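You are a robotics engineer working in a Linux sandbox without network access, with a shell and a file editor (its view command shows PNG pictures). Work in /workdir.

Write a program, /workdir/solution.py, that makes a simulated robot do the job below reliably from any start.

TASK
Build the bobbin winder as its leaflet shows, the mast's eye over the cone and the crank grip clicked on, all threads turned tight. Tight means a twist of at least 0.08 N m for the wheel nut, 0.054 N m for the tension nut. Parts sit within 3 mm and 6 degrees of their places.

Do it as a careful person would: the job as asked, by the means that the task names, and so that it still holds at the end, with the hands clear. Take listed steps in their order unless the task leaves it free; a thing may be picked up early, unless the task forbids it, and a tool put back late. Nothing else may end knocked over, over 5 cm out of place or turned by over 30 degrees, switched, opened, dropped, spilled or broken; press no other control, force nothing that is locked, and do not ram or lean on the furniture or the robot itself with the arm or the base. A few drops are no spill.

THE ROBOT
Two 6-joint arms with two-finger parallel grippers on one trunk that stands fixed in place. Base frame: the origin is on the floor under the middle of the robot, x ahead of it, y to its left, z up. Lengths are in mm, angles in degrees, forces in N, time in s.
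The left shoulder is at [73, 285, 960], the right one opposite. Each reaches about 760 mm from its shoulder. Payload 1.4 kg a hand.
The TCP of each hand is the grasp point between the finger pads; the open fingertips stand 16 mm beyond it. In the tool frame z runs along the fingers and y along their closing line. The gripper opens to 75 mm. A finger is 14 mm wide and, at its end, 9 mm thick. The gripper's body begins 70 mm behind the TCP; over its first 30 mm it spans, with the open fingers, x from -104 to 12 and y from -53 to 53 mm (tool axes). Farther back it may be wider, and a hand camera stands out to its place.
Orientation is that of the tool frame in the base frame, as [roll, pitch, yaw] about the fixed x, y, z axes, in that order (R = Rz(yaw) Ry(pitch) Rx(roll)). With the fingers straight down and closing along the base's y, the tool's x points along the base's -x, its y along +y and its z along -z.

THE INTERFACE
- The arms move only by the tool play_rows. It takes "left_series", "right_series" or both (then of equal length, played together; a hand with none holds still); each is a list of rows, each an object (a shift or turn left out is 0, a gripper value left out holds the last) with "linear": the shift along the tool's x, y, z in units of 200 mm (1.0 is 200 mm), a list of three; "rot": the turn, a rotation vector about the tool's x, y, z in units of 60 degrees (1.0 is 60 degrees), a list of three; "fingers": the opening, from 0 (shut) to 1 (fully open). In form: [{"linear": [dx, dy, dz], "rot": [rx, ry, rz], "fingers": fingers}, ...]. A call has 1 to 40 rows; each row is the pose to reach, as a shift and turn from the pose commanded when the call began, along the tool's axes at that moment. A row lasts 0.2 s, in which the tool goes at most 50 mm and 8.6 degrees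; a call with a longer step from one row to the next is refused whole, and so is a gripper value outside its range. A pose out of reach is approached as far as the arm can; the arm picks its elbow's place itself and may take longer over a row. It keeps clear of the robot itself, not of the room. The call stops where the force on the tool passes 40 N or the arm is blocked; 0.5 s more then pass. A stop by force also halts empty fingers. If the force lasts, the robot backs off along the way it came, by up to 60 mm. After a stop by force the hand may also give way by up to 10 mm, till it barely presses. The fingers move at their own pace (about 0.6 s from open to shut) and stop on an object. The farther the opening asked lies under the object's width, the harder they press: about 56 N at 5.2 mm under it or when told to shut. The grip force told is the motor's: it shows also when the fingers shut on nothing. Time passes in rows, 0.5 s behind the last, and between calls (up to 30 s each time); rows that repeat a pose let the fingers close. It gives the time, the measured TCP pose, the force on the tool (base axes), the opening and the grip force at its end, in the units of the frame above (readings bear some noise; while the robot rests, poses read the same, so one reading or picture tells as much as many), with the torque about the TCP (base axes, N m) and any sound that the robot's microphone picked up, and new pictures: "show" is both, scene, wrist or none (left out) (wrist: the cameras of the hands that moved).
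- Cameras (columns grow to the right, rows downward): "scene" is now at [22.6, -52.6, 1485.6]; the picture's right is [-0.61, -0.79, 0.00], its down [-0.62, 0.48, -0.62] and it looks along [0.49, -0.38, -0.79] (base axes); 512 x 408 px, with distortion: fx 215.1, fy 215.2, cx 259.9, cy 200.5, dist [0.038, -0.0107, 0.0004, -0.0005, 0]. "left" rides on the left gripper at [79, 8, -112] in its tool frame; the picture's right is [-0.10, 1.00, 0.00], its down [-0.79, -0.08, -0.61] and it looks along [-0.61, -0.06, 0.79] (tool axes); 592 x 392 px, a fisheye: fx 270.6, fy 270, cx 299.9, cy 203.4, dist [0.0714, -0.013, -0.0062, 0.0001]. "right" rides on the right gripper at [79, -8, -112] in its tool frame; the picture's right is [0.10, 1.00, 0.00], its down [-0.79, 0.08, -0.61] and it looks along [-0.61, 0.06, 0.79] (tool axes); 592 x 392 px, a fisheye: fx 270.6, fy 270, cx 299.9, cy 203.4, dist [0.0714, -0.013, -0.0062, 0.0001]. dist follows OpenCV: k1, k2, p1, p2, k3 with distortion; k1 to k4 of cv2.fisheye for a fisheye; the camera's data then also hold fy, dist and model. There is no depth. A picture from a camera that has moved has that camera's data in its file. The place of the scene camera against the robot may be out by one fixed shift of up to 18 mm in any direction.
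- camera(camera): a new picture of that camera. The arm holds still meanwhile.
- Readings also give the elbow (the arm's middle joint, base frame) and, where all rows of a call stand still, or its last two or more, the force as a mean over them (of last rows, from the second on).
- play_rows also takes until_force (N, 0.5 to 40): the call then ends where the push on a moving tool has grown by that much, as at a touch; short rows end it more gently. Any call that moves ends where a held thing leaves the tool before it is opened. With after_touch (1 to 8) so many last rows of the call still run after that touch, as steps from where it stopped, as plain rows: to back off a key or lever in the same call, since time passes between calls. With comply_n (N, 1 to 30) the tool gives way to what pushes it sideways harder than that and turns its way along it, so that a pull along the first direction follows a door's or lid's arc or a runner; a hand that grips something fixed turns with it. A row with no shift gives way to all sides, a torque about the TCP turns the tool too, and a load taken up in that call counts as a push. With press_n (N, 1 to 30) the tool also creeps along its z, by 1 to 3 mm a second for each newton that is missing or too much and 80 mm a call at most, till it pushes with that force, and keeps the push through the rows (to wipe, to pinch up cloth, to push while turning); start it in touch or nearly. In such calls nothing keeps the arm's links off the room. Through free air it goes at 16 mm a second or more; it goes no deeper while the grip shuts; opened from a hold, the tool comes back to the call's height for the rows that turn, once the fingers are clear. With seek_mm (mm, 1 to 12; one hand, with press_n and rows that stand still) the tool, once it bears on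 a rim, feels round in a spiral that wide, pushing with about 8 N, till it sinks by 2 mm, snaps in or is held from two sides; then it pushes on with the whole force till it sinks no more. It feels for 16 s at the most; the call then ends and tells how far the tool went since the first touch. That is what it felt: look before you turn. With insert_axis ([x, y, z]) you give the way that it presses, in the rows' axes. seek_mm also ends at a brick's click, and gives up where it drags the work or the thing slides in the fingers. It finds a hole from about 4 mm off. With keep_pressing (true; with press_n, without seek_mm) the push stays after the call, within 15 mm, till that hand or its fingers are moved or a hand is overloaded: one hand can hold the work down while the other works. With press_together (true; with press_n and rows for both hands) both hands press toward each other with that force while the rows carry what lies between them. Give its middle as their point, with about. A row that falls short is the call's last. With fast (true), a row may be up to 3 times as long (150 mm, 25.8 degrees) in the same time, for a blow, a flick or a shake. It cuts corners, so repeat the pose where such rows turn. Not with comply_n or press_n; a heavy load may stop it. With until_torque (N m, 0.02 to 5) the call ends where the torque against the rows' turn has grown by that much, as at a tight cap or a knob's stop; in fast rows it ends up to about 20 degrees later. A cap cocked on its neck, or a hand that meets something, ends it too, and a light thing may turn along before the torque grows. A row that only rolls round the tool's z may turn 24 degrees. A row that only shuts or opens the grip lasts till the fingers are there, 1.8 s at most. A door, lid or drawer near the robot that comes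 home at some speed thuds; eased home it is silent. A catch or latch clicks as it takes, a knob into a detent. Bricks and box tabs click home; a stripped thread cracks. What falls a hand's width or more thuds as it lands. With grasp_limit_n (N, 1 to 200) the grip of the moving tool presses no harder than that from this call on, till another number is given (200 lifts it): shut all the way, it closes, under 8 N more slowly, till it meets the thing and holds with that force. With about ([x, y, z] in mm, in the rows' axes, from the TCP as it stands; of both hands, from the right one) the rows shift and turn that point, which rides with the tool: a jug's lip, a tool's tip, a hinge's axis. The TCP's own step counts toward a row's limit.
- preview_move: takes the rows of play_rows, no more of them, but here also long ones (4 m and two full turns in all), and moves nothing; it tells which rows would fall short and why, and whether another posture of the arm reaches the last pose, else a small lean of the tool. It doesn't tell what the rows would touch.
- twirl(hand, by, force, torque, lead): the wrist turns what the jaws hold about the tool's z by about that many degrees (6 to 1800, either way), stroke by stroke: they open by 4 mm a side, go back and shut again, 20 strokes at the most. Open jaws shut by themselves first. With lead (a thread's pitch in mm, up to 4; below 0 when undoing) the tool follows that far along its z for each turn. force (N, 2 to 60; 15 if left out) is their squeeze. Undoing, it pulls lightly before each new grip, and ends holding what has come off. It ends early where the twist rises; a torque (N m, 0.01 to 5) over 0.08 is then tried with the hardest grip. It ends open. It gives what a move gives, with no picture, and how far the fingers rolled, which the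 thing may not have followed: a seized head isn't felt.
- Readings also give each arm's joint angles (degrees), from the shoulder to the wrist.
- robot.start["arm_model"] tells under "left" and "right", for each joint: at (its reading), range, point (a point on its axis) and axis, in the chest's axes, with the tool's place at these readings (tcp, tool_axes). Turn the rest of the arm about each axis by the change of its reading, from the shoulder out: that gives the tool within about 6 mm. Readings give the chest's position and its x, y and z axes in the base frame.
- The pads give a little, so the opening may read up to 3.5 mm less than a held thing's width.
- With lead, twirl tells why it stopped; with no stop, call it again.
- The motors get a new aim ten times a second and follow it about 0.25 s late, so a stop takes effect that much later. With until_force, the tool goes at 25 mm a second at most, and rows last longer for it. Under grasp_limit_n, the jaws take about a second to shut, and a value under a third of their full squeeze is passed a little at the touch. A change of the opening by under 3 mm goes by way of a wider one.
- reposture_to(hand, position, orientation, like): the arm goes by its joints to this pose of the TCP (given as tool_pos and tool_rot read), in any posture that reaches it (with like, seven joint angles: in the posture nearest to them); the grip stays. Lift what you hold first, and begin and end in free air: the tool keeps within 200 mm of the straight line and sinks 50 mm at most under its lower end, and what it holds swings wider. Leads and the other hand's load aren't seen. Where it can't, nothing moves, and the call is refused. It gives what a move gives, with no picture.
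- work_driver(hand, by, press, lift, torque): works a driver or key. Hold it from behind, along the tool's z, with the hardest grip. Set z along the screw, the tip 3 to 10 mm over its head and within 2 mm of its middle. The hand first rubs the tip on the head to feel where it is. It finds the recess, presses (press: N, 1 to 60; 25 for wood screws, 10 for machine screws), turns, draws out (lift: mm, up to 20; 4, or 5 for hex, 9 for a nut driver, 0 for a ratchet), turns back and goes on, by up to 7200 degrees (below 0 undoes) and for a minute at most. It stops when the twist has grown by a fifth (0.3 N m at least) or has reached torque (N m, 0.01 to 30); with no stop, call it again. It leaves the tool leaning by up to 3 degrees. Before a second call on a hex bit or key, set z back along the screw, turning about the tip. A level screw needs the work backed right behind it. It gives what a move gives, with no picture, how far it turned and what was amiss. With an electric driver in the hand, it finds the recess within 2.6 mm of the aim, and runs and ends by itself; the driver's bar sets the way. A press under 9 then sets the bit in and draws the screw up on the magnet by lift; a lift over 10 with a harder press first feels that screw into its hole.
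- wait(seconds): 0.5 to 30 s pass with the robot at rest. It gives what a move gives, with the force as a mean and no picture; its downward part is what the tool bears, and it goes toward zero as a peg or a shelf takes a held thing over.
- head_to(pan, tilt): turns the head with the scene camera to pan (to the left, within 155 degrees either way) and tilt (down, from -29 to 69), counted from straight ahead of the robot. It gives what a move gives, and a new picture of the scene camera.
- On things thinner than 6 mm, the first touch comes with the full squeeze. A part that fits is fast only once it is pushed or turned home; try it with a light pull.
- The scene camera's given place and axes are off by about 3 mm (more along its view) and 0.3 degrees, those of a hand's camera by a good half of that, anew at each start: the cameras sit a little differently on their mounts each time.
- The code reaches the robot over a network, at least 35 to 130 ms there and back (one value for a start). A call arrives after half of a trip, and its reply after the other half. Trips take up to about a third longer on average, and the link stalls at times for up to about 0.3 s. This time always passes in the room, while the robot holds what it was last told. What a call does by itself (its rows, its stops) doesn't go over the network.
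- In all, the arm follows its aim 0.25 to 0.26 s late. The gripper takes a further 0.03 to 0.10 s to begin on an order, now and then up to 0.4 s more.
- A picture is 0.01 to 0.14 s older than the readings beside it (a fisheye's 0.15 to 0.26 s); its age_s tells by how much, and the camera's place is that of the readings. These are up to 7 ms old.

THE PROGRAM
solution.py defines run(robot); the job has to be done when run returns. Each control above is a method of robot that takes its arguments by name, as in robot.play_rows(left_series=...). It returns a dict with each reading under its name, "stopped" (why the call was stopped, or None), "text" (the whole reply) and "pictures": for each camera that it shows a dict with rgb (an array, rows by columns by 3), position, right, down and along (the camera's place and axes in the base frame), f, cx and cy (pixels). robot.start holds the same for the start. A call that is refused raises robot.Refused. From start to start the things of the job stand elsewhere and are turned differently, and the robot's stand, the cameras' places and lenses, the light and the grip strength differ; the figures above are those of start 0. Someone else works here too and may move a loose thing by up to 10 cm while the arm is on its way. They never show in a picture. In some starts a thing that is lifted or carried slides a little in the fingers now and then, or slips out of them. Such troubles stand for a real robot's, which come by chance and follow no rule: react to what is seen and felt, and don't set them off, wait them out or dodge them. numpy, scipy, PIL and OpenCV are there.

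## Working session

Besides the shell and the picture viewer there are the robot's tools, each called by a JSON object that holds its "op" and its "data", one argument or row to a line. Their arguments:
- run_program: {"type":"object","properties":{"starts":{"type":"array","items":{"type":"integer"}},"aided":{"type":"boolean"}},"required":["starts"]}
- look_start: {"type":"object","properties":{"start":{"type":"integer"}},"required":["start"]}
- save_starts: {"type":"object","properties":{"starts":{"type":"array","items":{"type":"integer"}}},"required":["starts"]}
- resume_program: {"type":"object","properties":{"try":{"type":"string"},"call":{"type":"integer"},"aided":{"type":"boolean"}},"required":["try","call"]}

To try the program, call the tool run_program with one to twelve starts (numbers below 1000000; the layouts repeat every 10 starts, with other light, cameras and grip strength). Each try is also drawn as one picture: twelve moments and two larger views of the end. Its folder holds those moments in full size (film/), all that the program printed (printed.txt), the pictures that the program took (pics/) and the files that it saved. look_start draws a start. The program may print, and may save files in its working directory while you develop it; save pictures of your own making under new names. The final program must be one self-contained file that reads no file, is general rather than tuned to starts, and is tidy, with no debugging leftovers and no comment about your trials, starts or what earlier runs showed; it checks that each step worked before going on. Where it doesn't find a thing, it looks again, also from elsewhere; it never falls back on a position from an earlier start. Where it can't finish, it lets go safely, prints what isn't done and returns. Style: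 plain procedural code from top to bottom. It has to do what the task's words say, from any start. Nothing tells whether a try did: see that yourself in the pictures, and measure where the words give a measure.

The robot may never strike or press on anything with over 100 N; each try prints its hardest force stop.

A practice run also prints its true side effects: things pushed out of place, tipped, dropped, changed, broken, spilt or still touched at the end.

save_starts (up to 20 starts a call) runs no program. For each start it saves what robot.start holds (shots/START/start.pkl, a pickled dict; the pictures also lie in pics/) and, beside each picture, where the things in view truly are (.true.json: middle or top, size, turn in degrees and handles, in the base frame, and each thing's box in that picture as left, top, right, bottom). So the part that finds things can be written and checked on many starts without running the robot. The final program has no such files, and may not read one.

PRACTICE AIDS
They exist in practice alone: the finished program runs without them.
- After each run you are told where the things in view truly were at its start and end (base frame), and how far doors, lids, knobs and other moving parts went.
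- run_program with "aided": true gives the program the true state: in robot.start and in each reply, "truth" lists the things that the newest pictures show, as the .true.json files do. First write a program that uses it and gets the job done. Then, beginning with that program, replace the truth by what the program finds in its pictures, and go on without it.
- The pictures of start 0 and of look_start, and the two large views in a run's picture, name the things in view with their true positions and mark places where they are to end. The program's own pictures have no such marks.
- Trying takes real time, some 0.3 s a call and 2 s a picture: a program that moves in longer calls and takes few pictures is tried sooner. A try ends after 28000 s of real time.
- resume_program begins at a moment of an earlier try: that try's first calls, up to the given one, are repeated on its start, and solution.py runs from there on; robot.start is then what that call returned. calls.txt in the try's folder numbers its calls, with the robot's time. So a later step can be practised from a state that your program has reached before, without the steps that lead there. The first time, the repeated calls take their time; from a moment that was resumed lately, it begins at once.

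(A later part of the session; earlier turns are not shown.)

```bash
cd /workdir; sed -n 200,340p src/d_see.py; cat src/e_room.py
```

```text
    colours = sample(image, uv[:, None] + offsets[:, None] * normal[:, None], cv2.INTER_CUBIC)
    slope = norm(colours[:, 2:] - colours[:, :-2], axis=2)
    contrast = (slope / (colours[:, 1:-1].mean(2) + 25))[:, 1:-1]
    contrast = contrast * ((slope[:, 1:-1] >= slope[:, :-2]) & (slope[:, 1:-1] > slope[:, 2:]))
    best = np.argmax(np.clip(contrast, 0, 0.15) ** 0.5 * np.exp(-0.5 * (offsets[2:-2] / (0.6 * reach)) ** 2), 1)
    i = np.arange(len(uv))
    a, b, c = slope[i, best], slope[i, best + 1], slope[i, best + 2]
    return offsets[best + 2] + 0.25 * np.clip((a - c) / np.minimum(a - 2 * b + c, -1e-6), -1, 1), contrast[i, best]


def fit_edges(view, edges_at, T, spread, reaches, expected=None):
    """Fits edges to the picture from the pose T on. spread is the doubt about the expected pose.

    Gives the pose, what the picture tells about it (info), the share of edges that were met
    (score) and their number.
    """
    image, expected, grown = view.rgb.astype(np.float32), T if expected is None else expected, 0.0
    prior = np.zeros((7, 7))
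    prior[:6, :6], prior[6, 6] = inv(spread) if np.ndim(spread) == 2 else np.diag(1 / np.square(spread)), 1 / 0.3 ** 2
    for reach in reaches:
        E, uv, normal = edges_at(T)
        if len(E) < 8:
            return Record(T=expected, info=np.zeros((6, 6)), score=0.0, count=0, view=view)
        offset, contrast = nearest_edges(image, uv, normal, reach)
        offset = offset - grown
        met = np.clip(contrast / 0.06, 0, 1) ** 2 / (1 + (offset / (0.3 * reach + 0.2)) ** 2) ** 2
        moved = project(view, apply(inv(view.T) @ T, E[:, :3] + 0.05 * np.eye(3)[:, None]))
        slopes = np.sum((moved - uv) * normal, -1).T / 0.05
        J = np.column_stack([np.radians(np.cross(E[:, :3], slopes)), slopes, np.ones(len(E))])
        weight = met * E[:, 9] / (0.45 * reach) ** 2
        info = J.T @ (J * weight[:, None])
        step = np.linalg.solve(info + prior, J.T @ (weight * offset) - prior @ np.r_[step_of(inv(expected) @ T), grown])
        T, grown = T @ motion(step[:6]), grown + step[6]
    info = info[:6, :6] - np.outer(info[6, :6], info[6, :6]) / (info[6, 6] + prior[6, 6])
    return Record(T=T, info=info, score=np.average(met, weights=E[:, 9]), count=len(E), view=view)


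def visible_edges(view, shape, T, cover):
    E = outline(view, shape, T, cover)
    uv, normal = in_picture(view, E, T)
    keep = shown(view, uv)
    return E[keep], uv[keep], normal[keep]


def outline_strength(view, shape, T, poses, cover):
    """How strongly the picture shows the outline that the shape has at T, when it is moved to each of these poses."""
    E, _, normal = visible_edges(view, shape, T, cover)
    if len(E) <= 8:
        return np.zeros(len(poses))
    some = slice(None, None, len(E) // 110 + 1)
    places = pixels(view, apply(poses, E[some, :3]))
    across = sample(view.slopes[0], places) * normal[some, :1] + sample(view.slopes[1], places) * normal[some, 1:]
    return (np.minimum(norm(across, axis=-1), 0.1) * shown(view, places)) @ E[some, 9] / E[some, 9].sum()


def fit(view, shape, T, spread, search=0.0, cover=(), guesses=(np.eye(4),)):
    """Fits a shape that is expected at T. Each guess about it is first shifted by up to search mm on the level."""
    starts, distance = [(0, T)], norm(T[:3, 3] - view.T[:3, 3])
    reaches = (7, 5, 4, 3, 3, 2, 2) if len(guesses) > 1 else (4, 3, 3, 2, 2)
    if shape is SHAPES["cone"] and norm((T - view.T)[:2, 3]) > 0.35 * distance:
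        view, shape, reaches = only_orange(view), WINDING, (9, 6, 4, 3, 2, 2)
    if search:
        grid = np.arange(0, search + 0.1, distance / 200)
        grid = np.r_[-grid[:0:-1], grid]
        shifts = np.stack(np.meshgrid(grid, grid, [0]), -1).reshape(-1, 3)
        for start in T @ np.array(guesses):
            scores = outline_strength(view, shape, start, pose(place=shifts) @ start, cover)
            scores *= 1 - 0.2 * (norm(shifts, axis=1) / search) ** 2
            for _ in range(max(3 // len(guesses), 1) if scores.any() else 0):
                best = shifts[np.argmax(scores)]
                starts.append((scores.max(), shift(*best) @ start))
                scores[norm(shifts - best, axis=1) < distance / 70] = 0
    starts.sort(key=lambda start: -start[0])
    return max((fit_edges(view, lambda at: visible_edges(view, shape, at, cover), start, spread, reaches, T)
                for rating, start in starts[:4] if rating >= 0.8 * starts[0][0]), key=lambda found: found.score)


def leaning(views, shape, T, most, cover):
    """The pose T, leaned about its foot by up to most degrees to where the pictures show the shape best."""
    tips = np.stack(np.meshgrid(*[np.linspace(-1, 1, 25)] * 2), -1).reshape(-1, 2)
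    tips = tips[norm(tips, axis=1) <= 1]
    poses = T @ motion(np.pad(most * tips, ((0, 0), (0, 4))))
    scores = sum(outline_strength(view, shape, T, poses, cover) for view in views)
    return poses[np.argmax((scores + 0.001) * (1 - 0.1 * norm(tips, axis=1)))]


def fit_fingers(view):
    rows = []
    for ridge, out in ((FINGER_BACK, (0, 1, 0)), (FINGER_FRONT, (-1, -1, 0))):
        for a, b in zip(ridge, ridge[1:]):
            points = a + np.linspace(0.08, 0.92, 12)[:, None] * (b - a) + [0, view.width / 2, 0]
            rows.append(np.column_stack([points, np.tile(np.r_[unit(b - a), out, 1], (12, 1))]))
    E = np.vstack(rows)
    E = np.vstack([E, E * [1, -1, 1, 1, -1, 1, 1, -1, 1, 1]])
    return fit_edges(view, lambda at: (E, *in_picture(view, E, at)), view.T @ inv(mount(view.hand)),
                     (0.3, 0.3, 0.3, 2, 2, 2), (8, 6, 4, 3, 2, 2))


# ------------------------------------------------------------------ calibration

def remember(found, site=None):
    """Keeps a fit for the calibration: of a thing that stands at this site, or of the hand's own fingers."""
    view = found.view
    doubt = np.array([0.15, 0.15, 0.15, 0.6, 0.6, 0.6] if site else [0.1, 0.1, 0.1, 0.5, 0.5, 0.5])
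    weight = found.info - found.info @ np.linalg.solve(found.info + np.diag(doubt ** -2), found.info)
    job.sightings.append(Record(hand=view.hand, q=view.q, play=view.play, seen=inv(view.T) @ found.T,
                                weight=weight, site=site, slopes=None))


def sighting_miss(s, fault):
    if s.site is None:
        return step_of(mount(s.hand, fault) @ s.seen)
    return step_of(inv(s.site.T) @ eye_of(s, fault) @ s.seen)


def calibrate():
    """Adjusts both arms' faults, and the sites, to all sightings."""
    sites, size = list({id(s.site): s.site for s in job.sightings if s.site}.values()), len(USUAL_FAULT)
    column = {id(site): 2 * size + 3 * i for i, site in enumerate(sites)}
    prior = np.r_[np.tile(FAULT_SPREAD, 2), np.full(3 * len(sites), 30.0)] ** -2
    for _ in range(3):
        info = np.diag(prior)
        pull = prior * np.concatenate([USUAL_FAULT - job.arms[hand].fault for hand in HANDS] + [np.zeros(3 * len(sites))])
        for s in job.sightings:
            fault = job.arms[s.hand].fault
            miss = sighting_miss(s, fault)
            if s.slopes is None:
                s.slopes = (sighting_miss(s, fault + 0.01 * np.eye(size)) - miss).T / 0.01
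            J, used = s.slopes, size * HANDS.index(s.hand) + np.arange(size)
            if s.site:
                J, used = np.column_stack([J, -np.eye(6)[:, 2:5]]), np.r_[used, column[id(s.site)] + np.arange(3)]
            weight = s.weight / (1 + miss @ s.weight @ miss / 20)
            info[np.ix_(used, used)] += J.T @ weight @ J
            pull[used] -= J.T @ weight @ miss
        step = np.linalg.solve(info, pull)
        for i, hand in enumerate(HANDS):
            job.arms[hand].fault = job.arms[hand].fault + step[size * i:size * (i + 1)]
        for site in sites:
            site.T = site.T @ motion(np.r_[0, 0, step[column[id(site)]:][:3], 0])

# ------------------------------------------------------------------ the room

LEAFLET_WIDTH, LEAFLET_LEAN = 416.0, 20.0
LEAFLET = [solid([(0.1, 0), (0.1, 312)], at=turn("y", LEAFLET_LEAN) @ shift(1.5, 0, 0), half=(1.5, LEAFLET_WIDTH / 2))]
TRUNK = [(box((-250, -400, 800), (165, 400, 855)), 8.0)] + [
    (solid([(55, -110), (55, 40)], at=shift(*shoulder(hand))), 8.0) for hand in HANDS]


def flat_map(view, frame, xs, ys):
    """The picture laid on a grid in the frame's xy plane, as log colours; NaN where it shows nothing."""
    x, y = np.meshgrid(xs, ys, indexing="ij")
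    uv = pixels(view, apply(frame, np.stack([x, y, 0 * x], -1)))
    return np.where(shown(view, uv)[..., None], np.log(sample(view.rgb, uv).astype(np.float32) + 10), np.nan)


def band(grey, rows, columns):
    """For each cell, the mean over a rectangle that is given relative to it."""
    mean = cv2.blur(grey, (columns[1] - columns[0], rows[1] - rows[0]))
    return np.roll(mean, (-(rows[0] + rows[1]) // 2, -(columns[0] + columns[1]) // 2), (0, 1))


def best_place(view, centre, yaws, reach, rate, z=0.0):
    """The level pose round centre that rate likes best; rate gets a grey map with cells of 4 mm."""
    grid, best = np.arange(-reach - 300, reach + 300, 4.0), (-np.inf, None)
    for yaw in yaws:
        frame = shift(centre[0], centre[1], TABLE) @ turn("z", yaw)
        grey = flat_map(view, frame @ shift(0, 0, z), grid, grid).mean(2)
        scores = rate(np.nan_to_num(grey, nan=np.nanmedian(grey)).astype(np.float32))[75:-75, 75:-75]
        i, j = np.unravel_index(np.argmax(scores), scores.shape)
        if scores[i, j] > best[0]:
            best = scores[i, j], frame @ shift(grid[i + 75], grid[j + 75], 0)
    return best


def rate_base(grey):
    """A dark, even plate of 260 x 100 mm with something lighter on all sides."""
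    inside = np.maximum.reduce([band(grey, (a, a + 15), (-10, 10)) for a in (-30, -15, 0, 15)])
    sides = [band(grey, (a, a + 28), c) for a in (-28, 0) for c in ((-19, -15), (15, 19))]
    sides += [band(grey, r, (-10, 10)) for r in ((-39, -35), (35, 39))]
    steps = np.minimum(np.array(sides) - inside, 0.5)
    return steps.mean(0) + steps.min(0)


def rate_leaflet(grey):
    """The light foot of the leaflet, with the darker table before it."""
    steps = [band(grey, (0, 3), (c, c + 26)) - band(grey, (-3, 0), (c, c + 26)) for c in range(-52, 52, 26)]
    return np.minimum(steps, 0.7).mean(0)


def centre_leaflet(view, leaflet):
    """Shifts the leaflet along its foot to where its two sides show."""
    ys, half = np.arange(-340, 340, 2.0), int(LEAFLET_WIDTH / 4)
    grey = flat_map(view, leaflet @ turn("y", LEAFLET_LEAN - 90), np.arange(10, 150, 4.0), ys).mean(2)
    rise = np.clip(np.nan_to_num(grey[:, 4:] - grey[:, :-4]), -0.5, 0.5).sum(0)
    return leaflet @ shift(0, ys[half + 2:][np.argmax(rise[:-2 * half] - rise[2 * half:])], 0)


def find_tape(view):
    """The bench's frame: on the rightmost yellow tape, with x along it and away from the robot."""
    ys, found = np.arange(-700, 500, 3.0), []
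    for yaw in np.arange(-85, 85, 1.0):
        r, g, b = np.moveaxis(flat_map(view, turn("z", yaw) @ shift(0, 0, TABLE), np.arange(200, 900, 8.0), ys), 2, 0)
        yellow = np.nan_to_num(g - b - abs(r - g))
        ridge = np.clip(yellow - np.maximum(np.roll(yellow, 5, 1), np.roll(yellow, -5, 1)), -0.02, 0.25).mean(0)
        found += [(score, yaw, y) for score, y in zip(np.convolve(ridge, [0.25, 0.5, 0.25], "same"), ys) if score > 0.02]
    score, yaw, y = max(found, default=(0, 0, 0))
    score, yaw, y = max([f for f in found if f[0] > 0.6 * score and f[2] < y - 300] or [(score, yaw, y)])
    return score, turn("z", yaw) @ shift(0, y, TABLE)


def find_bench(view):
    """The poses of the bench (level with the leaflet's foot), the leaflet and the base, or None."""
    tape_score, bench = find_tape(view)
    yaw = heading(bench[:3, 0])
    leaflet_score, leaflet = max((best_place(view, apply(bench, (x, -250, 0)), yaw + np.arange(-7, 8), 100, rate_leaflet)
                                  for x in (550, 700, 850)), key=lambda found: found[0])
    leaflet = centre_leaflet(view, leaflet)
    bench = bench @ shift((inv(bench) @ leaflet)[0, 3], 0, 0)
    _, base = best_place(view, apply(bench, (-170, -220, 0)), range(0, 180, 5), 140, rate_base, 15)
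    base_score, base = best_place(view, base[:3, 3], heading(base[:3, 0]) + np.arange(-4, 5), 16, rate_base, 15)
    return (bench, leaflet, base) if tape_score > 0.04 and leaflet_score > 0.3 and base_score > 0.25 else None


def find_wall(views, bench):
    """How far right of the tape the table meets the side wall."""
    ys, steps = np.arange(-650, -550, 2.0), 0
    for view in views:
        grey = flat_map(view, bench, np.arange(-380, 120, 5.0), ys).mean(2)
        steps = steps + np.clip(np.nan_to_num(np.roll(grey, 3, 1) - np.roll(grey, -3, 1)), -0.3, 0.3).sum(0)
    return -ys[4:-4][np.argmax(np.convolve(steps, np.ones(5), "same")[4:-4])]


def set_room(bench, leaflet, wall, doubt):
    """Notes the fixed obstacles, each with a padding for the doubt about its place."""
    job.bench, job.leaflet, job.wall = bench, leaflet, wall
    other_leaflet = [solid([(0.1, 0), (0.1, 312)], at=turn("y", LEAFLET_LEAN) @ shift(1.5, 380, 0), half=(1.5, 300))]
    job.room = [(box((-400, -1200, 700), (1500, 1200, TABLE)), 0.0), *TRUNK,
                (placed([box((-1500, -wall - 200, -100), (900, -wall, 900))], bench)[0], doubt),
                (placed(LEAFLET, leaflet)[0], doubt), (placed(other_leaflet, bench)[0], 22.0)]


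def sight_gaps(eyes, target, slabs):
    """How narrowly the line from each eye to the target passes the obstacles."""
    share = np.linspace(0.1, 0.88, 20)[:, None]
    return clearance(eyes[..., None, :] + share * (target - eyes[..., None, :]), np.zeros(20), slabs, 15.0).min(-1)


def viewpoints(hand, target, distances, parked=True, aside=60):
    """Free tool poses from which the hand's camera shows the target above the fingers."""
    distance, tilt, yaw = (a.ravel() for a in np.meshgrid(distances, range(-30, 50, 10), range(-aside, aside + 1, 15)))
    middle = apply(job.arms[hand].mount, unit(np.array([0, -0.38, 1])) * distance[:, None])
    tools = shift(*target) @ pointing(heading(target - shoulder(hand)) + yaw, tilt) @ pose(place=-middle)
    tools = tools[gaps_at(hand, tools, 75, obstacles(hand, parked=parked), load_of(hand)).min(-1) > 25]
    return tools[sight_gaps((tools @ mount(hand))[:, :3, 3], target, slabs_of(TRUNK)) > 0] if len(tools) else tools


def rate_views(hand, target, distance, before, skip, steepness):
    """Viewpoints and their costs: best from this distance, this steeply, and not as in the pictures before."""
    tools = viewpoints(hand, target, distance * np.array([1, 1.2, 1.5, 1.9]))
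    if not len(tools):
        return tools, np.zeros(0)
    eyes = (tools @ mount(hand))[:, :3, 3]
    away = unit(eyes - target)
    cost = norm(eyes - target, axis=1) / distance + 1.2 * abs(steepness - away[:, 2]) + (joints_for(hand, tools)[:, 5] / 130) ** 2
    cost += np.maximum(10 - sight_gaps(eyes, target, obstacles(skip=skip, room=False)), 0) / 8
    for view in before:
        cost += np.maximum(0.7 - norm(away - unit(view.T[:3, 3] - target), axis=1), 0) * 2
    return tools, cost + job.rng.uniform(0, 0.15 * job.attempt, len(cost))


def look_at(target, distance, hands=HANDS, before=(), skip=(), steepness=1.0):
    """A picture of the target from the hand that sees it best."""
    options = [(cost + 0.15 * is_parked(hand), hand, T) for hand in hands
               for T, cost in zip(*rate_views(hand, target, distance, before, skip, steepness))]
    if not options:
        raise Trouble("no hand can look at that place")
    _, hand, T = min(options, key=lambda option: option[0])
    travel(hand, T, None if job.arms[hand].holds else 75)
    return look(hand)


def scan_bench():
    """Pictures that cover the bench between the leaflet, the wall and the other kit."""
    targets = [apply(job.bench, (x, y, 10)) for y, xs in zip(np.linspace(30, 110 - job.wall, 3), [(-130, -320), (-320, -130), (-70, -300)])
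               for x in xs]
    return [look_at(target, 270) for target in targets]


def others(thing, near, reach=260):
    """The solids of the other things round a place."""
    return [s for t in job.things if t is not thing and t.T is not None and norm(where(t)[:2, 3] - near[:2]) < reach
            for s in placed(t.shape, where(t))]


def sight_base(view, search=0.0, keep=True):
    """Fits the base in a picture, widening the search as needed, and keeps a good fit for the calibration."""
    base, cover = job.base, others(job.base, job.base.T[:3, 3])
    found = fit(view, base.shape, base.T, (0.6, 0.6, 0.6, 3, 3, 2), 0, cover)
    if search > 0 or found.score < 0.55 and found.count > 70:
        guesses = ([np.eye(4)] if not search else turn("z", np.arange(-24, 25, 3)) if search > 60 else
                   [turn("z", a) @ shift(0, 0, z) for a in (-6, -3, 0, 3, 6) for z in (-12, 0, 12)])
        again = fit(view, base.shape, base.T, (3, 3, 4, 30, 30, 12), search or 8, cover if search < 60 else (), guesses)
        found = again if again.score > found.score + 0.02 else found
    found.good = found.score > 0.5 and found.count > 70
    if found.good and keep:
        remember(found, base)
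    return found


def where(thing):
    for hand, arm in job.arms.items():
        if arm.holds is thing:
            return tool(hand) @ thing.in_hand
    return thing.T


def calibrate_arm(hand):
    """Looks at the base from several sides; gives the pictures."""
    spots, views, been = viewpoints(hand, job.base.T[:3, 3], (230, 300, 380, 470)), [], []
    if not len(spots):
        return views
    distance = norm(spots[:, :3, 3] - job.base.T[:3, 3], axis=1)
    distance, joints = distance + job.rng.uniform(0, 60 * job.attempt, len(spots)), joints_for(hand, spots)
    been.append(np.argmin(abs(distance - 220) + 3 * abs(joints[:, 5]) + abs(lean(spots) - 170)))
    for _ in range(5):
        been.append(np.argmax(norm(joints[:, None] - joints[been], axis=2).min(1) - 0.15 * distance))
    for spot in spots[been[:1] + sorted(been[1:], key=lambda i: joints[i, 5])]:
        travel(hand, spot, 75)
        view = look(hand)
        fingers = fit_fingers(view)
        if fingers.score > 0.45:
            remember(fingers)
        known = sum(s.hand == hand and s.site is job.base for s in job.sightings)
        if not any(s.site for s in job.sightings):
            job.base.T = max((job.base.T @ turn("z", a) for a in (0, 180)),
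                             key=lambda T: fit(view, job.base.shape, T, (3, 3, 4, 30, 30, 10), 45).score)
        sight_base(view, 45 if known < 2 else 20)
        calibrate()
        views.append(view)
    return views


def new_thing(kind, T=None):
    thing = Record(kind=kind, shape=SHAPES[kind], T=T, doubt=None, seat=None, done=False, turning=None, missed=[])
    job.things.append(thing)
    return thing


def wake(robot):
    """Takes over the robot's start readings and draws both arms back."""
    vars(job).clear()
    vars(job).update(robot=robot, things=[], sightings=[], heard=[], room=TRUNK, unknown=[], attempt=0, rng=np.random.default_rng(0), arms={
        hand: Record(q=None, aim=None, play=0.0, fault=USUAL_FAULT, holds=None) for hand in HANDS})
    note_readings(robot.start)
    for hand, arm in job.arms.items():
        arm.mount = inv(arm.aim) @ camera_pose(robot.start["pictures"][hand])
    for hand in HANDS:
        take_over(hand)
    for hand in HANDS:
        slide(hand, parking(hand), 25)


def survey_room():
    """Finds the bench and the base with the head camera, then calibrates both arms on the base."""
    first, job.things, job.sightings = job.robot.start["head pan, tilt"][0], [], []
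    for pan, tilt in ((first, 55), (first - 20, 50), (first + 20, 50), (0, 45)):
        scene = view_of(call("head_to", pan=pan, tilt=tilt)["pictures"]["scene"])
        found = find_bench(scene)
        if found:
            break
    else:
        raise Trouble("the bench and the winder's base were not found")
    bench, leaflet, base = found
    wall = find_wall([scene], bench)
    set_room(bench, leaflet, wall, 25.0)
    job.base, views = new_thing("base", base), []
    job.unknown = [(placed([box((-430, -wall, 0), (0, 150, 80))], bench)[0], 0.0)]
    for hand in sorted(HANDS, key=lambda h: norm(shoulder(h) - base[:3, 3])):
        views += calibrate_arm(hand)[:1]
    for view in scan_bench():
        sight_base(view, 20)
        views.append(view)
    calibrate()
    for view in views:
        view.T = eye_of(view)
    offset = shift(*(job.base.T - base)[:3, 3])
    set_room(offset @ bench, offset @ leaflet, find_wall(views, offset @ bench), 7.0)
    return views
```

```bash
cd /workdir; cat src/c_arm.py
```

```text
# ------------------------------------------------------------------ the arms

# Joints, in degrees: azimuth, shoulder, elbow, wrist pitch, wrist yaw and roll.
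JOINT_LOW = np.array([-120, -80, 28, -84, -83, -113.0])
JOINT_HIGH = np.array([120, 110, 160, 84, 83, 113.0])
UPPER_ARM, FOREARM, FOREARM_CRANK, WRIST = 264.0, 252.24, 13.76, 74.0
FLANGE_TO_TCP = shift(-44, 0, -166.3) @ turn("y", 180)
SAG = np.array([0, 0.25, -0.14, 0.3, 1.1, 0])       # degrees per 100 mm of the hand's lever

# An arm's faults: offsets of its six joints, the turn and shift of its camera, the lean of its foot.
USUAL_FAULT = np.array([0, -1.7, 1.5, -1.4, 0, 0, 0, 0, 0, 0, 0, 0, 0, -0.5])
FAULT_SPREAD = np.array([0.9, 1.2, 0.9, 1.5, 1.8, 2.2, 0.25, 0.25, 0.25, 1.6, 1.6, 2.2, 0.8, 1.0])
AS_READ = np.zeros(14)


def other(hand):
    return HANDS[hand == "left"]


def shoulder(hand):
    return np.array([60.0, 300.0 if hand == "left" else -300.0, 960.0])


def root(hand, fault):
    fault = job.arms[hand].fault if fault is None else fault
    return shift(*shoulder(hand)) @ turn("x", fault[..., 12]) @ turn("y", fault[..., 13])


def links(hand, q, fault=None):
    """The frames of the six joints and, last, of the tool."""
    q = np.moveaxis(np.asarray(q, float), -1, 0)
    frames = [root(hand, fault) @ turn("z", q[0])]
    for offset, axis, angle in (((20, 0, 0), "y", q[1]), ((0, 0, UPPER_ARM), "y", q[2] - 90),
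                                ((245, 0, 60), "y", q[3] - 90), ((0, 0, -WRIST), "x", q[4]), ((0, 0, 0), "z", q[5])):
        frames.append(frames[-1] @ shift(*offset) @ turn(axis, angle))
    return frames + [frames[-1] @ FLANGE_TO_TCP]


def tool_at(hand, q, fault=None):
    return links(hand, q, fault)[-1]


def joints_for(hand, T, fault=None):
    """The angles of the links that put the tool at T, or stretch toward it."""
    flange = inv(root(hand, fault)) @ T @ inv(FLANGE_TO_TCP)
    centre = flange[..., :3, 3]
    azimuth = heading(centre)
    M = turn("z", -azimuth) @ flange
    pitch = np.arctan2(M[..., 0, 2], M[..., 2, 2])
    out = np.hypot(centre[..., 0], centre[..., 1]) + WRIST * np.sin(pitch) - 20
    high = centre[..., 2] + WRIST * np.cos(pitch)
    bend = np.arccos(np.clip((out ** 2 + high ** 2 - UPPER_ARM ** 2 - FOREARM ** 2) / (2 * UPPER_ARM * FOREARM), -1, 1))
    upper = np.degrees(np.arctan2(out, high) - np.arctan2(FOREARM * np.sin(bend), UPPER_ARM + FOREARM * np.cos(bend)))
    elbow = np.degrees(bend) + FOREARM_CRANK
    return np.stack([azimuth, upper, elbow, np.degrees(pitch) - upper - elbow + 180,
                     -np.degrees(np.arcsin(np.clip(M[..., 1, 2], -1, 1))), heading(M[..., 1, 1::-1])], -1)


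def jacobian(hand, q, point):
    """How far a point of the tool moves for one degree of each joint (6 x 3)."""
    frames = links(hand, q)
    place = (frames[-1] @ np.r_[point, 1])[..., :3]
    return np.radians(np.stack([np.cross(F[..., :3, axis], place - F[..., :3, 3])
                                for F, axis in zip(frames, (2, 1, 1, 1, 0, 2))], -2))


def levers(hand, q):
    """The lever of the hand's weight about each joint, in units of 100 mm."""
    return -np.degrees(jacobian(hand, q, (-44, 0, -130))[..., 2]) / 100


def bend(hand, q, play=0.0, fault=None):
    """How far the links truly lie from the joint readings."""
    fault = job.arms[hand].fault if fault is None else fault
    return fault[..., :6] + SAG * levers(hand, q) + np.r_[play, 0, 0, 0, 0, 0]


def tool(hand):
    """Where the tool truly is."""
    arm = job.arms[hand]
    return tool_at(hand, arm.q + bend(hand, arm.q, arm.play))


def room_in_joints(hand, q):
    """Degrees from these true joints to the nearest limit; negative where the pose is out of reach. A stretched elbow gains little."""
    q = q - job.arms[hand].fault[:6]
    return np.minimum((q - JOINT_LOW) * (1, 1, 0.4, 1, 1, 1), JOINT_HIGH - q).min(-1)


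def within_reach(q):
    """The nearest joints inside their limits; the shoulder and the wrist make up for an elbow that can't stretch so far."""
    stretch = np.maximum(JOINT_LOW[2] + 0.5 - q[..., 2:3], 0)
    return np.clip(q + stretch * (0, -0.5, 1, -0.5, 0, 0), JOINT_LOW + 0.3, JOINT_HIGH - 0.3)


def pointing(yaw, tilt):
    """The tool's orientation with the fingers down, tilted forward toward the direction yaw."""
    return turn("z", yaw) @ turn("y", 180 - np.asarray(tilt))


# ------------------------------------------------------------------ keeping clear

# Balls that fill the hand: x, y, z and radius in the tool frame; a finger's y counts from its pad.
FINGER_BALLS = np.array([(x, r, z, r) for z, r, xs in (
    (11.5, 4.5, (2.5, -2.5)), (5, 4.5, (2.5, -2.5)), (-1, 4.5, (2.5, -6, -14, -22, -30.5)), (-10, 4.5, (2.5, -8, -19, -30)),
    (-21, 7.5, (0.5, -15, -31, -46.5)), (-43, 11, (-2, -25, -48, -72)), (-58, 13, (-3, -31, -60, -88))) for x in xs])
FINGER_STEPS = [(-34, 3), (-52, -15), (-80, -35), (-97, -48)]      # x and z of the corners that stand out behind a fingertip
HAND_BALLS = np.array([(x, y, -86, 18) for x in (-89, -61, -33, -4) for y in (-38, -13, 13, 38)]
                      + [(-44, 0, -122, 48), (-44, 0, -166, 45), (25, 0, -130, 12), (55, 0, -126, 14), (87, 0, -120, 26)])


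def part_balls(shape):
    balls = []
    for s in shape:
        z = np.linspace(s.z[0], s.z[-1], int((s.z[-1] - s.z[0]) / 8) + 2)
        r = np.interp(z, s.z, s.r) + s.half.max()
        for height, radius in zip(z, r):
            angles = np.radians(np.arange(0, 360, 30 if radius > 15 else 90 if radius > 6 else 360))
            ball = min(radius, 6)
            rim = (radius - ball) * np.column_stack([np.cos(angles), np.sin(angles), 0 * angles]) + height * UP
            balls.append(np.column_stack([apply(s.T, rim), np.full(len(rim), ball)]))
    return np.vstack(balls)


def hand_balls(width, load=None):
    """The balls of a hand at this opening, with a load (shape, pose in the hand) if given."""
    finger = FINGER_BALLS + [0, width / 2, 0, 0]
    balls = [finger, finger * [1, -1, 1, 1], HAND_BALLS]
    return np.vstack(balls + ([part_balls(placed(*load))] if load else []))


def arm_balls(hand, q, in_hand):
    """Middles (pose, ball, 3) and radii of the balls that fill an arm at these true joints."""
    frames = links(hand, q)
    elbow, wrist = frames[2][..., None, :3, 3], frames[3][..., None, :3, 3]
    forearm = elbow + np.linspace(0, 1, 6)[:, None] * (wrist - elbow)
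    motor = apply(frames[3], [(50, 0, -WRIST)])
    return (np.concatenate([apply(frames[-1], in_hand[:, :3]), forearm, motor], -2),
            np.r_[in_hand[:, 3], np.full(6, 55), 48])


def load_of(hand):
    part = job.arms[hand].holds
    return (part.shape, part.in_hand) if part else None


def slabs_of(solids):
    """Rounded slabs (inverse pose, half sides, corner radius, half height, padding) that fill these padded solids."""
    return [(inv(s.T @ shift(0, 0, (s.z[i] + s.z[i + 1]) / 2)), s.half, max(s.r[i:i + 2]), (s.z[i + 1] - s.z[i]) / 2, pad)
            for s, pad in solids for i in range(len(s.z) - 1) if s.z[i + 1] - s.z[i] > 0.5]


def ball_slabs(middles, radii):
    return [(shift(*-middle), np.zeros(2), 0, 0, radius) for middle, radius in zip(middles, radii)]


def obstacles(hand=None, skip=(), room=True, parked=False):
    """The slabs of the room, the things that aren't held or skipped and, given a hand, the other arm."""
    solids = job.room + job.unknown if room else []
    for thing in job.things:
        if thing.T is not None and not any(thing is t for t in list(skip) + [arm.holds for arm in job.arms.values()]):
            solids += [(s, 0.0) for s in placed(thing.shape, thing.T)]
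    slabs = slabs_of(solids)
    if hand:
        hand = other(hand)
        middles, radii = arm_balls(hand, joints_for(hand, parking(hand) if parked else tool(hand)), hand_balls(75, load_of(hand)))
        slabs += ball_slabs(middles, radii + np.where(radii > 15, 12, 3))
    return slabs


def clearance(middles, radii, slabs, enough=40.0):
    """For each pose and each slab, the least gap between the pose's balls and that slab, up to enough."""
    flat, count = middles.reshape(-1, 3), len(radii)
    gaps, radii = np.full((len(slabs), len(flat) // count), enough), np.resize(radii, len(flat))
    low, high = (flat - radii[:, None]).min(0) - enough, (flat + radii[:, None]).max(0) + enough
    for least, (back, half, corner, tall, pad) in zip(gaps, slabs):
        centre = -back[:3, 3] @ back[:3, :3]
        extent = abs(back[:3, :3].T) @ np.r_[half + corner, tall] + pad
        if np.any(centre - extent > high) or np.any(centre + extent < low):
            continue
        near = np.flatnonzero(abs(flat[:, 2] - centre[2]) < extent[2] + radii + enough)
        local = abs(apply(back, flat[near]))
        side = local[:, :2] - half
        out = np.hypot(*np.maximum(side, 0).T) + np.minimum(np.maximum(*side.T), 0) - corner
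        over = local[:, 2] - tall
        gap = np.hypot(np.maximum(out, 0), np.maximum(over, 0)) + np.minimum(np.maximum(out, over), 0)
        np.minimum.at(least, near // count, gap - pad - radii[near])
    return gaps.T.reshape(middles.shape[:-2] + (len(slabs),))


def gaps_at(hand, tools, width, slabs, load=None):
    """The arm's gaps to the slabs at each of these tool poses; -99 where it can't reach."""
    q = joints_for(hand, tools)
    reached = room_in_joints(hand, q) > 0
    gaps = np.full(reached.shape + (len(slabs),), -99.0)
    if reached.any():
        gaps[reached] = clearance(*arm_balls(hand, q[reached], hand_balls(width, load)), slabs)
    return gaps


def find_path(hand, goal, width):
    """True joints from here to goal, through as few free points as it takes, or None."""
    start, slabs = joints_for(hand, tool(hand)), obstacles(hand)
    balls = hand_balls(max(width, job.arms[hand].width), load_of(hand))
    ends, radii = arm_balls(hand, np.array([start, goal]), balls)
    end_gaps = clearance(ends, radii, slabs)

    def free(a, b, margin):
        middles, _ = arm_balls(hand, np.linspace(a, b, int(abs(b - a).max() / 1.5) + 2), balls)
        away = norm(middles[:, None, 0] - ends[:, 0], axis=-1)[..., None]
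        return np.all(clearance(middles, radii, slabs) > np.minimum((end_gaps + margin / 180 * away).min(1) - 2, margin))

    if free(start, goal, 22):
        return [start, goal]
    for count, margin, raised in ((1, 22, False), (2, 22, True), (2, 22, False), (2, 12, True), (2, 12, False), (3, 8, False)):
        share = np.sort(job.rng.uniform(0, 1, (150, count, 1)), 1)
        scatter = job.rng.uniform(0.3, 1.6, (150, 1, 1)) * job.rng.normal([0, -12, 3, 0, 0, 0], [7, 10, 12, 14, 7, 12], (150, count, 6))
        ways = start + share * (goal - start) + scatter
        if raised:
            ways = joints_for(hand, pose(place=job.rng.normal([-15, 0, 90], [35, 35, 40], (150, 2, 3))) @ tool_at(hand, [start, goal]))
        ways = np.clip(ways, JOINT_LOW + 5, JOINT_HIGH - 5)
        ways = ways[clearance(*arm_balls(hand, ways, balls), slabs).min((1, 2)) > margin]
        paths = sorted(([start, *way, goal] for way in ways), key=lambda p: norm(np.diff(p, axis=0), axis=1).sum())
        for path in paths[:40]:
            if all(free(a, b, margin) for a, b in zip(path, path[1:])):
                return path
    return None


# ------------------------------------------------------------------ moving

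FRICTION = np.array([0.23, 0.36, 0.28, 0.22, 0.22, 0.2])       # degrees by which a link trails its aim
DROOP = np.array([0, 0, -0.1, 0, 0, 0])
STIFFNESS = np.array([1.4, 1.4, 1.4, 0.175, 0.175, 0.175])      # N m per degree
BACKLASH = 0.11


class Trouble(Exception):
    """A step did not go as planned."""


def reading(reply, hand):
    return pose(Rotation.from_euler("xyz", reply[hand + "_tool_rot"], degrees=True).as_matrix(), reply[hand + "_tool_pos"])


def note_aim(hand, T):
    """Notes that the robot's commanded pose has become T."""
    arm = job.arms[hand]
    arm.aim, arm.goal, arm.led, arm.way = T, tool(hand), arm.q, np.zeros(6)


def note_readings(reply):
    for hand, arm in job.arms.items():
        q = joints_for(hand, reading(reply, hand), AS_READ)
        if arm.q is not None:
            arm.play = np.clip(arm.play - (q - arm.q)[0], -BACKLASH, BACKLASH)
        arm.q, arm.width = q, reply[hand + "_grip_width"]
        if arm.aim is None or reply.get("stopped"):
            note_aim(hand, reading(reply, hand))
    job.heard += [line for line in reply["text"].splitlines() if line.startswith("heard")]
    job.reply = reply
    return reply


def call(control, **arguments):
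    try:
        return note_readings(getattr(job.robot, control)(**arguments))
    except job.robot.Refused as refusal:
        raise Trouble(f"{control} was refused: {refusal}") from refusal


def take_over(hand):
    """Commands the pose that the arm has reached. Rows count from the commanded pose, and a stop leaves that only roughly known."""
    reply = job.reply
    try:
        call("reposture_to", hand=hand, position=reply[hand + "_tool_pos"], orientation=reply[hand + "_tool_rot"],
             like=reply[hand + "_joint angles"])
    except Trouble:
        return
    note_aim(hand, reading(reply, hand))


def play(hand, aims, width=None, **options):
    """Plays one row for each set of joint aims; steps that are too long for a row are split."""
    arm, poses = job.arms[hand], []
    for T in tool_at(hand, within_reach(np.array(aims)), AS_READ):
        last = poses[-1] if poses else arm.aim
        step = step_of(inv(last) @ T)
        count = int(max(norm(step[:3]) / 8, norm(step[3:]) / 46)) + 1
        poses += [last @ motion(step * (i + 1) / count) for i in range(count)]
    for first in range(0, len(poses), 40):
        steps = step_of(inv(arm.aim) @ np.array(poses[first:first + 40]))
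        rows = [{"linear": (s[3:] / 200).tolist(), "rot": (s[:3] / 60).tolist()} for s in steps]
        if width is not None:
            for row in rows:
                row["fingers"] = float(np.clip(width / 75, 0, 1))
        arm.aim = poses[first:first + 40][-1]
        reply = call("play_rows", **{hand + "_series": rows}, **options)
        if "out of reach" in reply["text"] and not reply["stopped"]:
            note_aim(hand, reading(reply, hand))
            take_over(hand)
            reply = {**reply, "stopped": "a pose was out of reach"}
        if reply["stopped"]:
            break
    return reply


def yielding(hand, q, point, forces):
    """The degrees by which the joints give way to a force on a point of the tool."""
    return np.sum(np.degrees(jacobian(hand, q, point)) * forces[..., None, :], -1) / 1000 / STIFFNESS


def force_through(hand, true, width=None, **options):
    """Aims at these joints in turn, ahead of their friction, whatever the tool meets; it presses about 0.5 N per mm."""
    arm, aims = job.arms[hand], []
    carried = yielding(hand, true, arm.holds.in_hand[:3, 3], WEIGHTS.get(arm.holds.kind, 0.05) * UP) if arm.holds else 0 * true
    for q, extra in zip(true - bend(hand, true - bend(hand, true)), carried):
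        arm.way, arm.led = np.clip(arm.way + (q - arm.led) / 0.06, -1, 1), q
        aims.append(q + extra + DROOP + FRICTION * arm.way)
    arm.goal = tool_at(hand, true[-1])
    return play(hand, [*aims, aims[-1]], width, **options)


def follow(hand, true, width=None):
    """Leads the links through these angles in free air."""
    arm = job.arms[hand]
    reply = force_through(hand, true, width)
    if reply["stopped"]:
        raise Trouble(f"the {hand} arm was stopped: {reply['stopped']}")
    if norm((tool(hand) - arm.goal)[:3, 3]) > 22:
        take_over(hand)
        raise Trouble(f"something holds the {hand} arm back")


def line(hand, start, end, step):
    """Joints along the straight way between two tool poses, about step mm apart."""
    turning, moving = step_of(inv(start) @ end)[:3], end[:3, 3] - start[:3, 3]
    count = int(max(norm(moving) / step, norm(turning) / (0.25 * step + 1))) + 1
    share = np.arange(1, count + 1)[:, None] / count
    true = joints_for(hand, pose(place=share * moving) @ start @ motion(share * np.r_[turning, 0, 0, 0]))
    if not np.all(room_in_joints(hand, true) > -2.5):
        raise Trouble(f"the {hand} arm can't reach that far")
    return true


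def slide(hand, T, step=12.0, width=None):
    follow(hand, line(hand, tool(hand), T, step), width)


def way_down(hand, T, rise):
    """Joints that come straight down to T from rise mm above it, after each has taken up its friction."""
    true = joints_for(hand, shift(0, 0, np.linspace(rise, 0, int(rise / 1.5) + 2)) @ T)
    swerve = np.maximum(0.4 - abs(true[2] - true[0]), 0) * np.sign(true[-1] - true[0] + 0.01)
    true[:2] -= [swerve, swerve / 2]
    return np.vstack([line(hand, tool(hand), shift(0, 0, rise - 1) @ T, 8), true[:1], true])


def arrive(hand, T, within=1.3):
    aim = T
    for _ in range(3):
        follow(hand, way_down(hand, aim, 6))
        miss = (T - tool(hand))[:3, 3]
        if norm(miss) < within:
            return
        aim = shift(*np.clip(0.8 * miss, -1.5, 1.5)) @ aim


def press(hand, T, step=2.5):
    return force_through(hand, line(hand, job.arms[hand].goal, T, step))


def loaded(hand, tools, point, forces):
    """Joints to aim at, so that a point of the tool pushes with these forces when the tool is at these poses."""
    q = joints_for(hand, tools)
    return q + yielding(hand, q, point, forces)


def push_down(hand, point, newtons):
    return force_through(hand, loaded(hand, tool(hand), point, -newtons * np.minimum(np.linspace(0.15, 1.3, 9), 1)[:, None] * UP))


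def land(hand, T, point, newtons):
    """Comes down on the pose T, in which this point of the tool should touch something, and presses straight down."""
    near = way_down(hand, shift(0, 0, 1.5) @ T, 4)
    force_through(hand, np.vstack([near, near[[-1, -1]], loaded(hand, T, point, -newtons * np.array([0.3, 0.6, 1, 1, 1])[:, None] * UP)]))


def relax(hand):
    """Stops pressing."""
    arm = job.arms[hand]
    arm.goal, arm.led, arm.way = tool(hand), arm.q, np.zeros(6)
    play(hand, [arm.q + DROOP] * 2)


def go(hand, T, width=None):
    """Takes the tool to T on a free way."""
    take_over(hand)
    goal = joints_for(hand, T)
    path = find_path(hand, goal, width or 0) if room_in_joints(hand, goal) > -1.5 else None
    if path is None:
        raise Trouble(f"no free way for the {hand} arm")
    rows = []
    for a, b in zip(path, path[1:]):
        tools = tool_at(hand, np.linspace(a, b, 9))
        steps = step_of(inv(tools[:-1]) @ tools[1:])
        count = int(max(norm(steps[:, :3], axis=1).sum() / 5.5, norm(steps[:, 3:], axis=1).sum() / 26)) + 2
        share = np.arange(1, count + 1) / count
        rows.append(a + (share - 0.09 * np.sin(2 * np.pi * share))[:, None] * (b - a))
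    follow(hand, np.vstack(rows), width)


def grip(hand, width, force=200.0):
    """Sets the opening; the arm holds still."""
    rows = [{"fingers": float(np.clip(width / 75, 0, 1))}] * 2
    return call("play_rows", **{hand + "_series": rows}, grasp_limit_n=float(force))


def has_hold(hand):
    return job.arms[hand].width > 0.7


def parking(hand):
    return shift(*shoulder(hand) + [170, 0, 50]) @ pointing(0, 12)


def is_parked(hand):
    return norm(tool(hand)[:3, 3] - parking(hand)[:3, 3]) < 25


def park(hand):
    if not is_parked(hand):
        go(hand, parking(hand))


def travel(hand, T, width=None):
    """Takes the tool to T, once the other hand is out of the way."""
    park(other(hand))
    go(hand, T, width)
```

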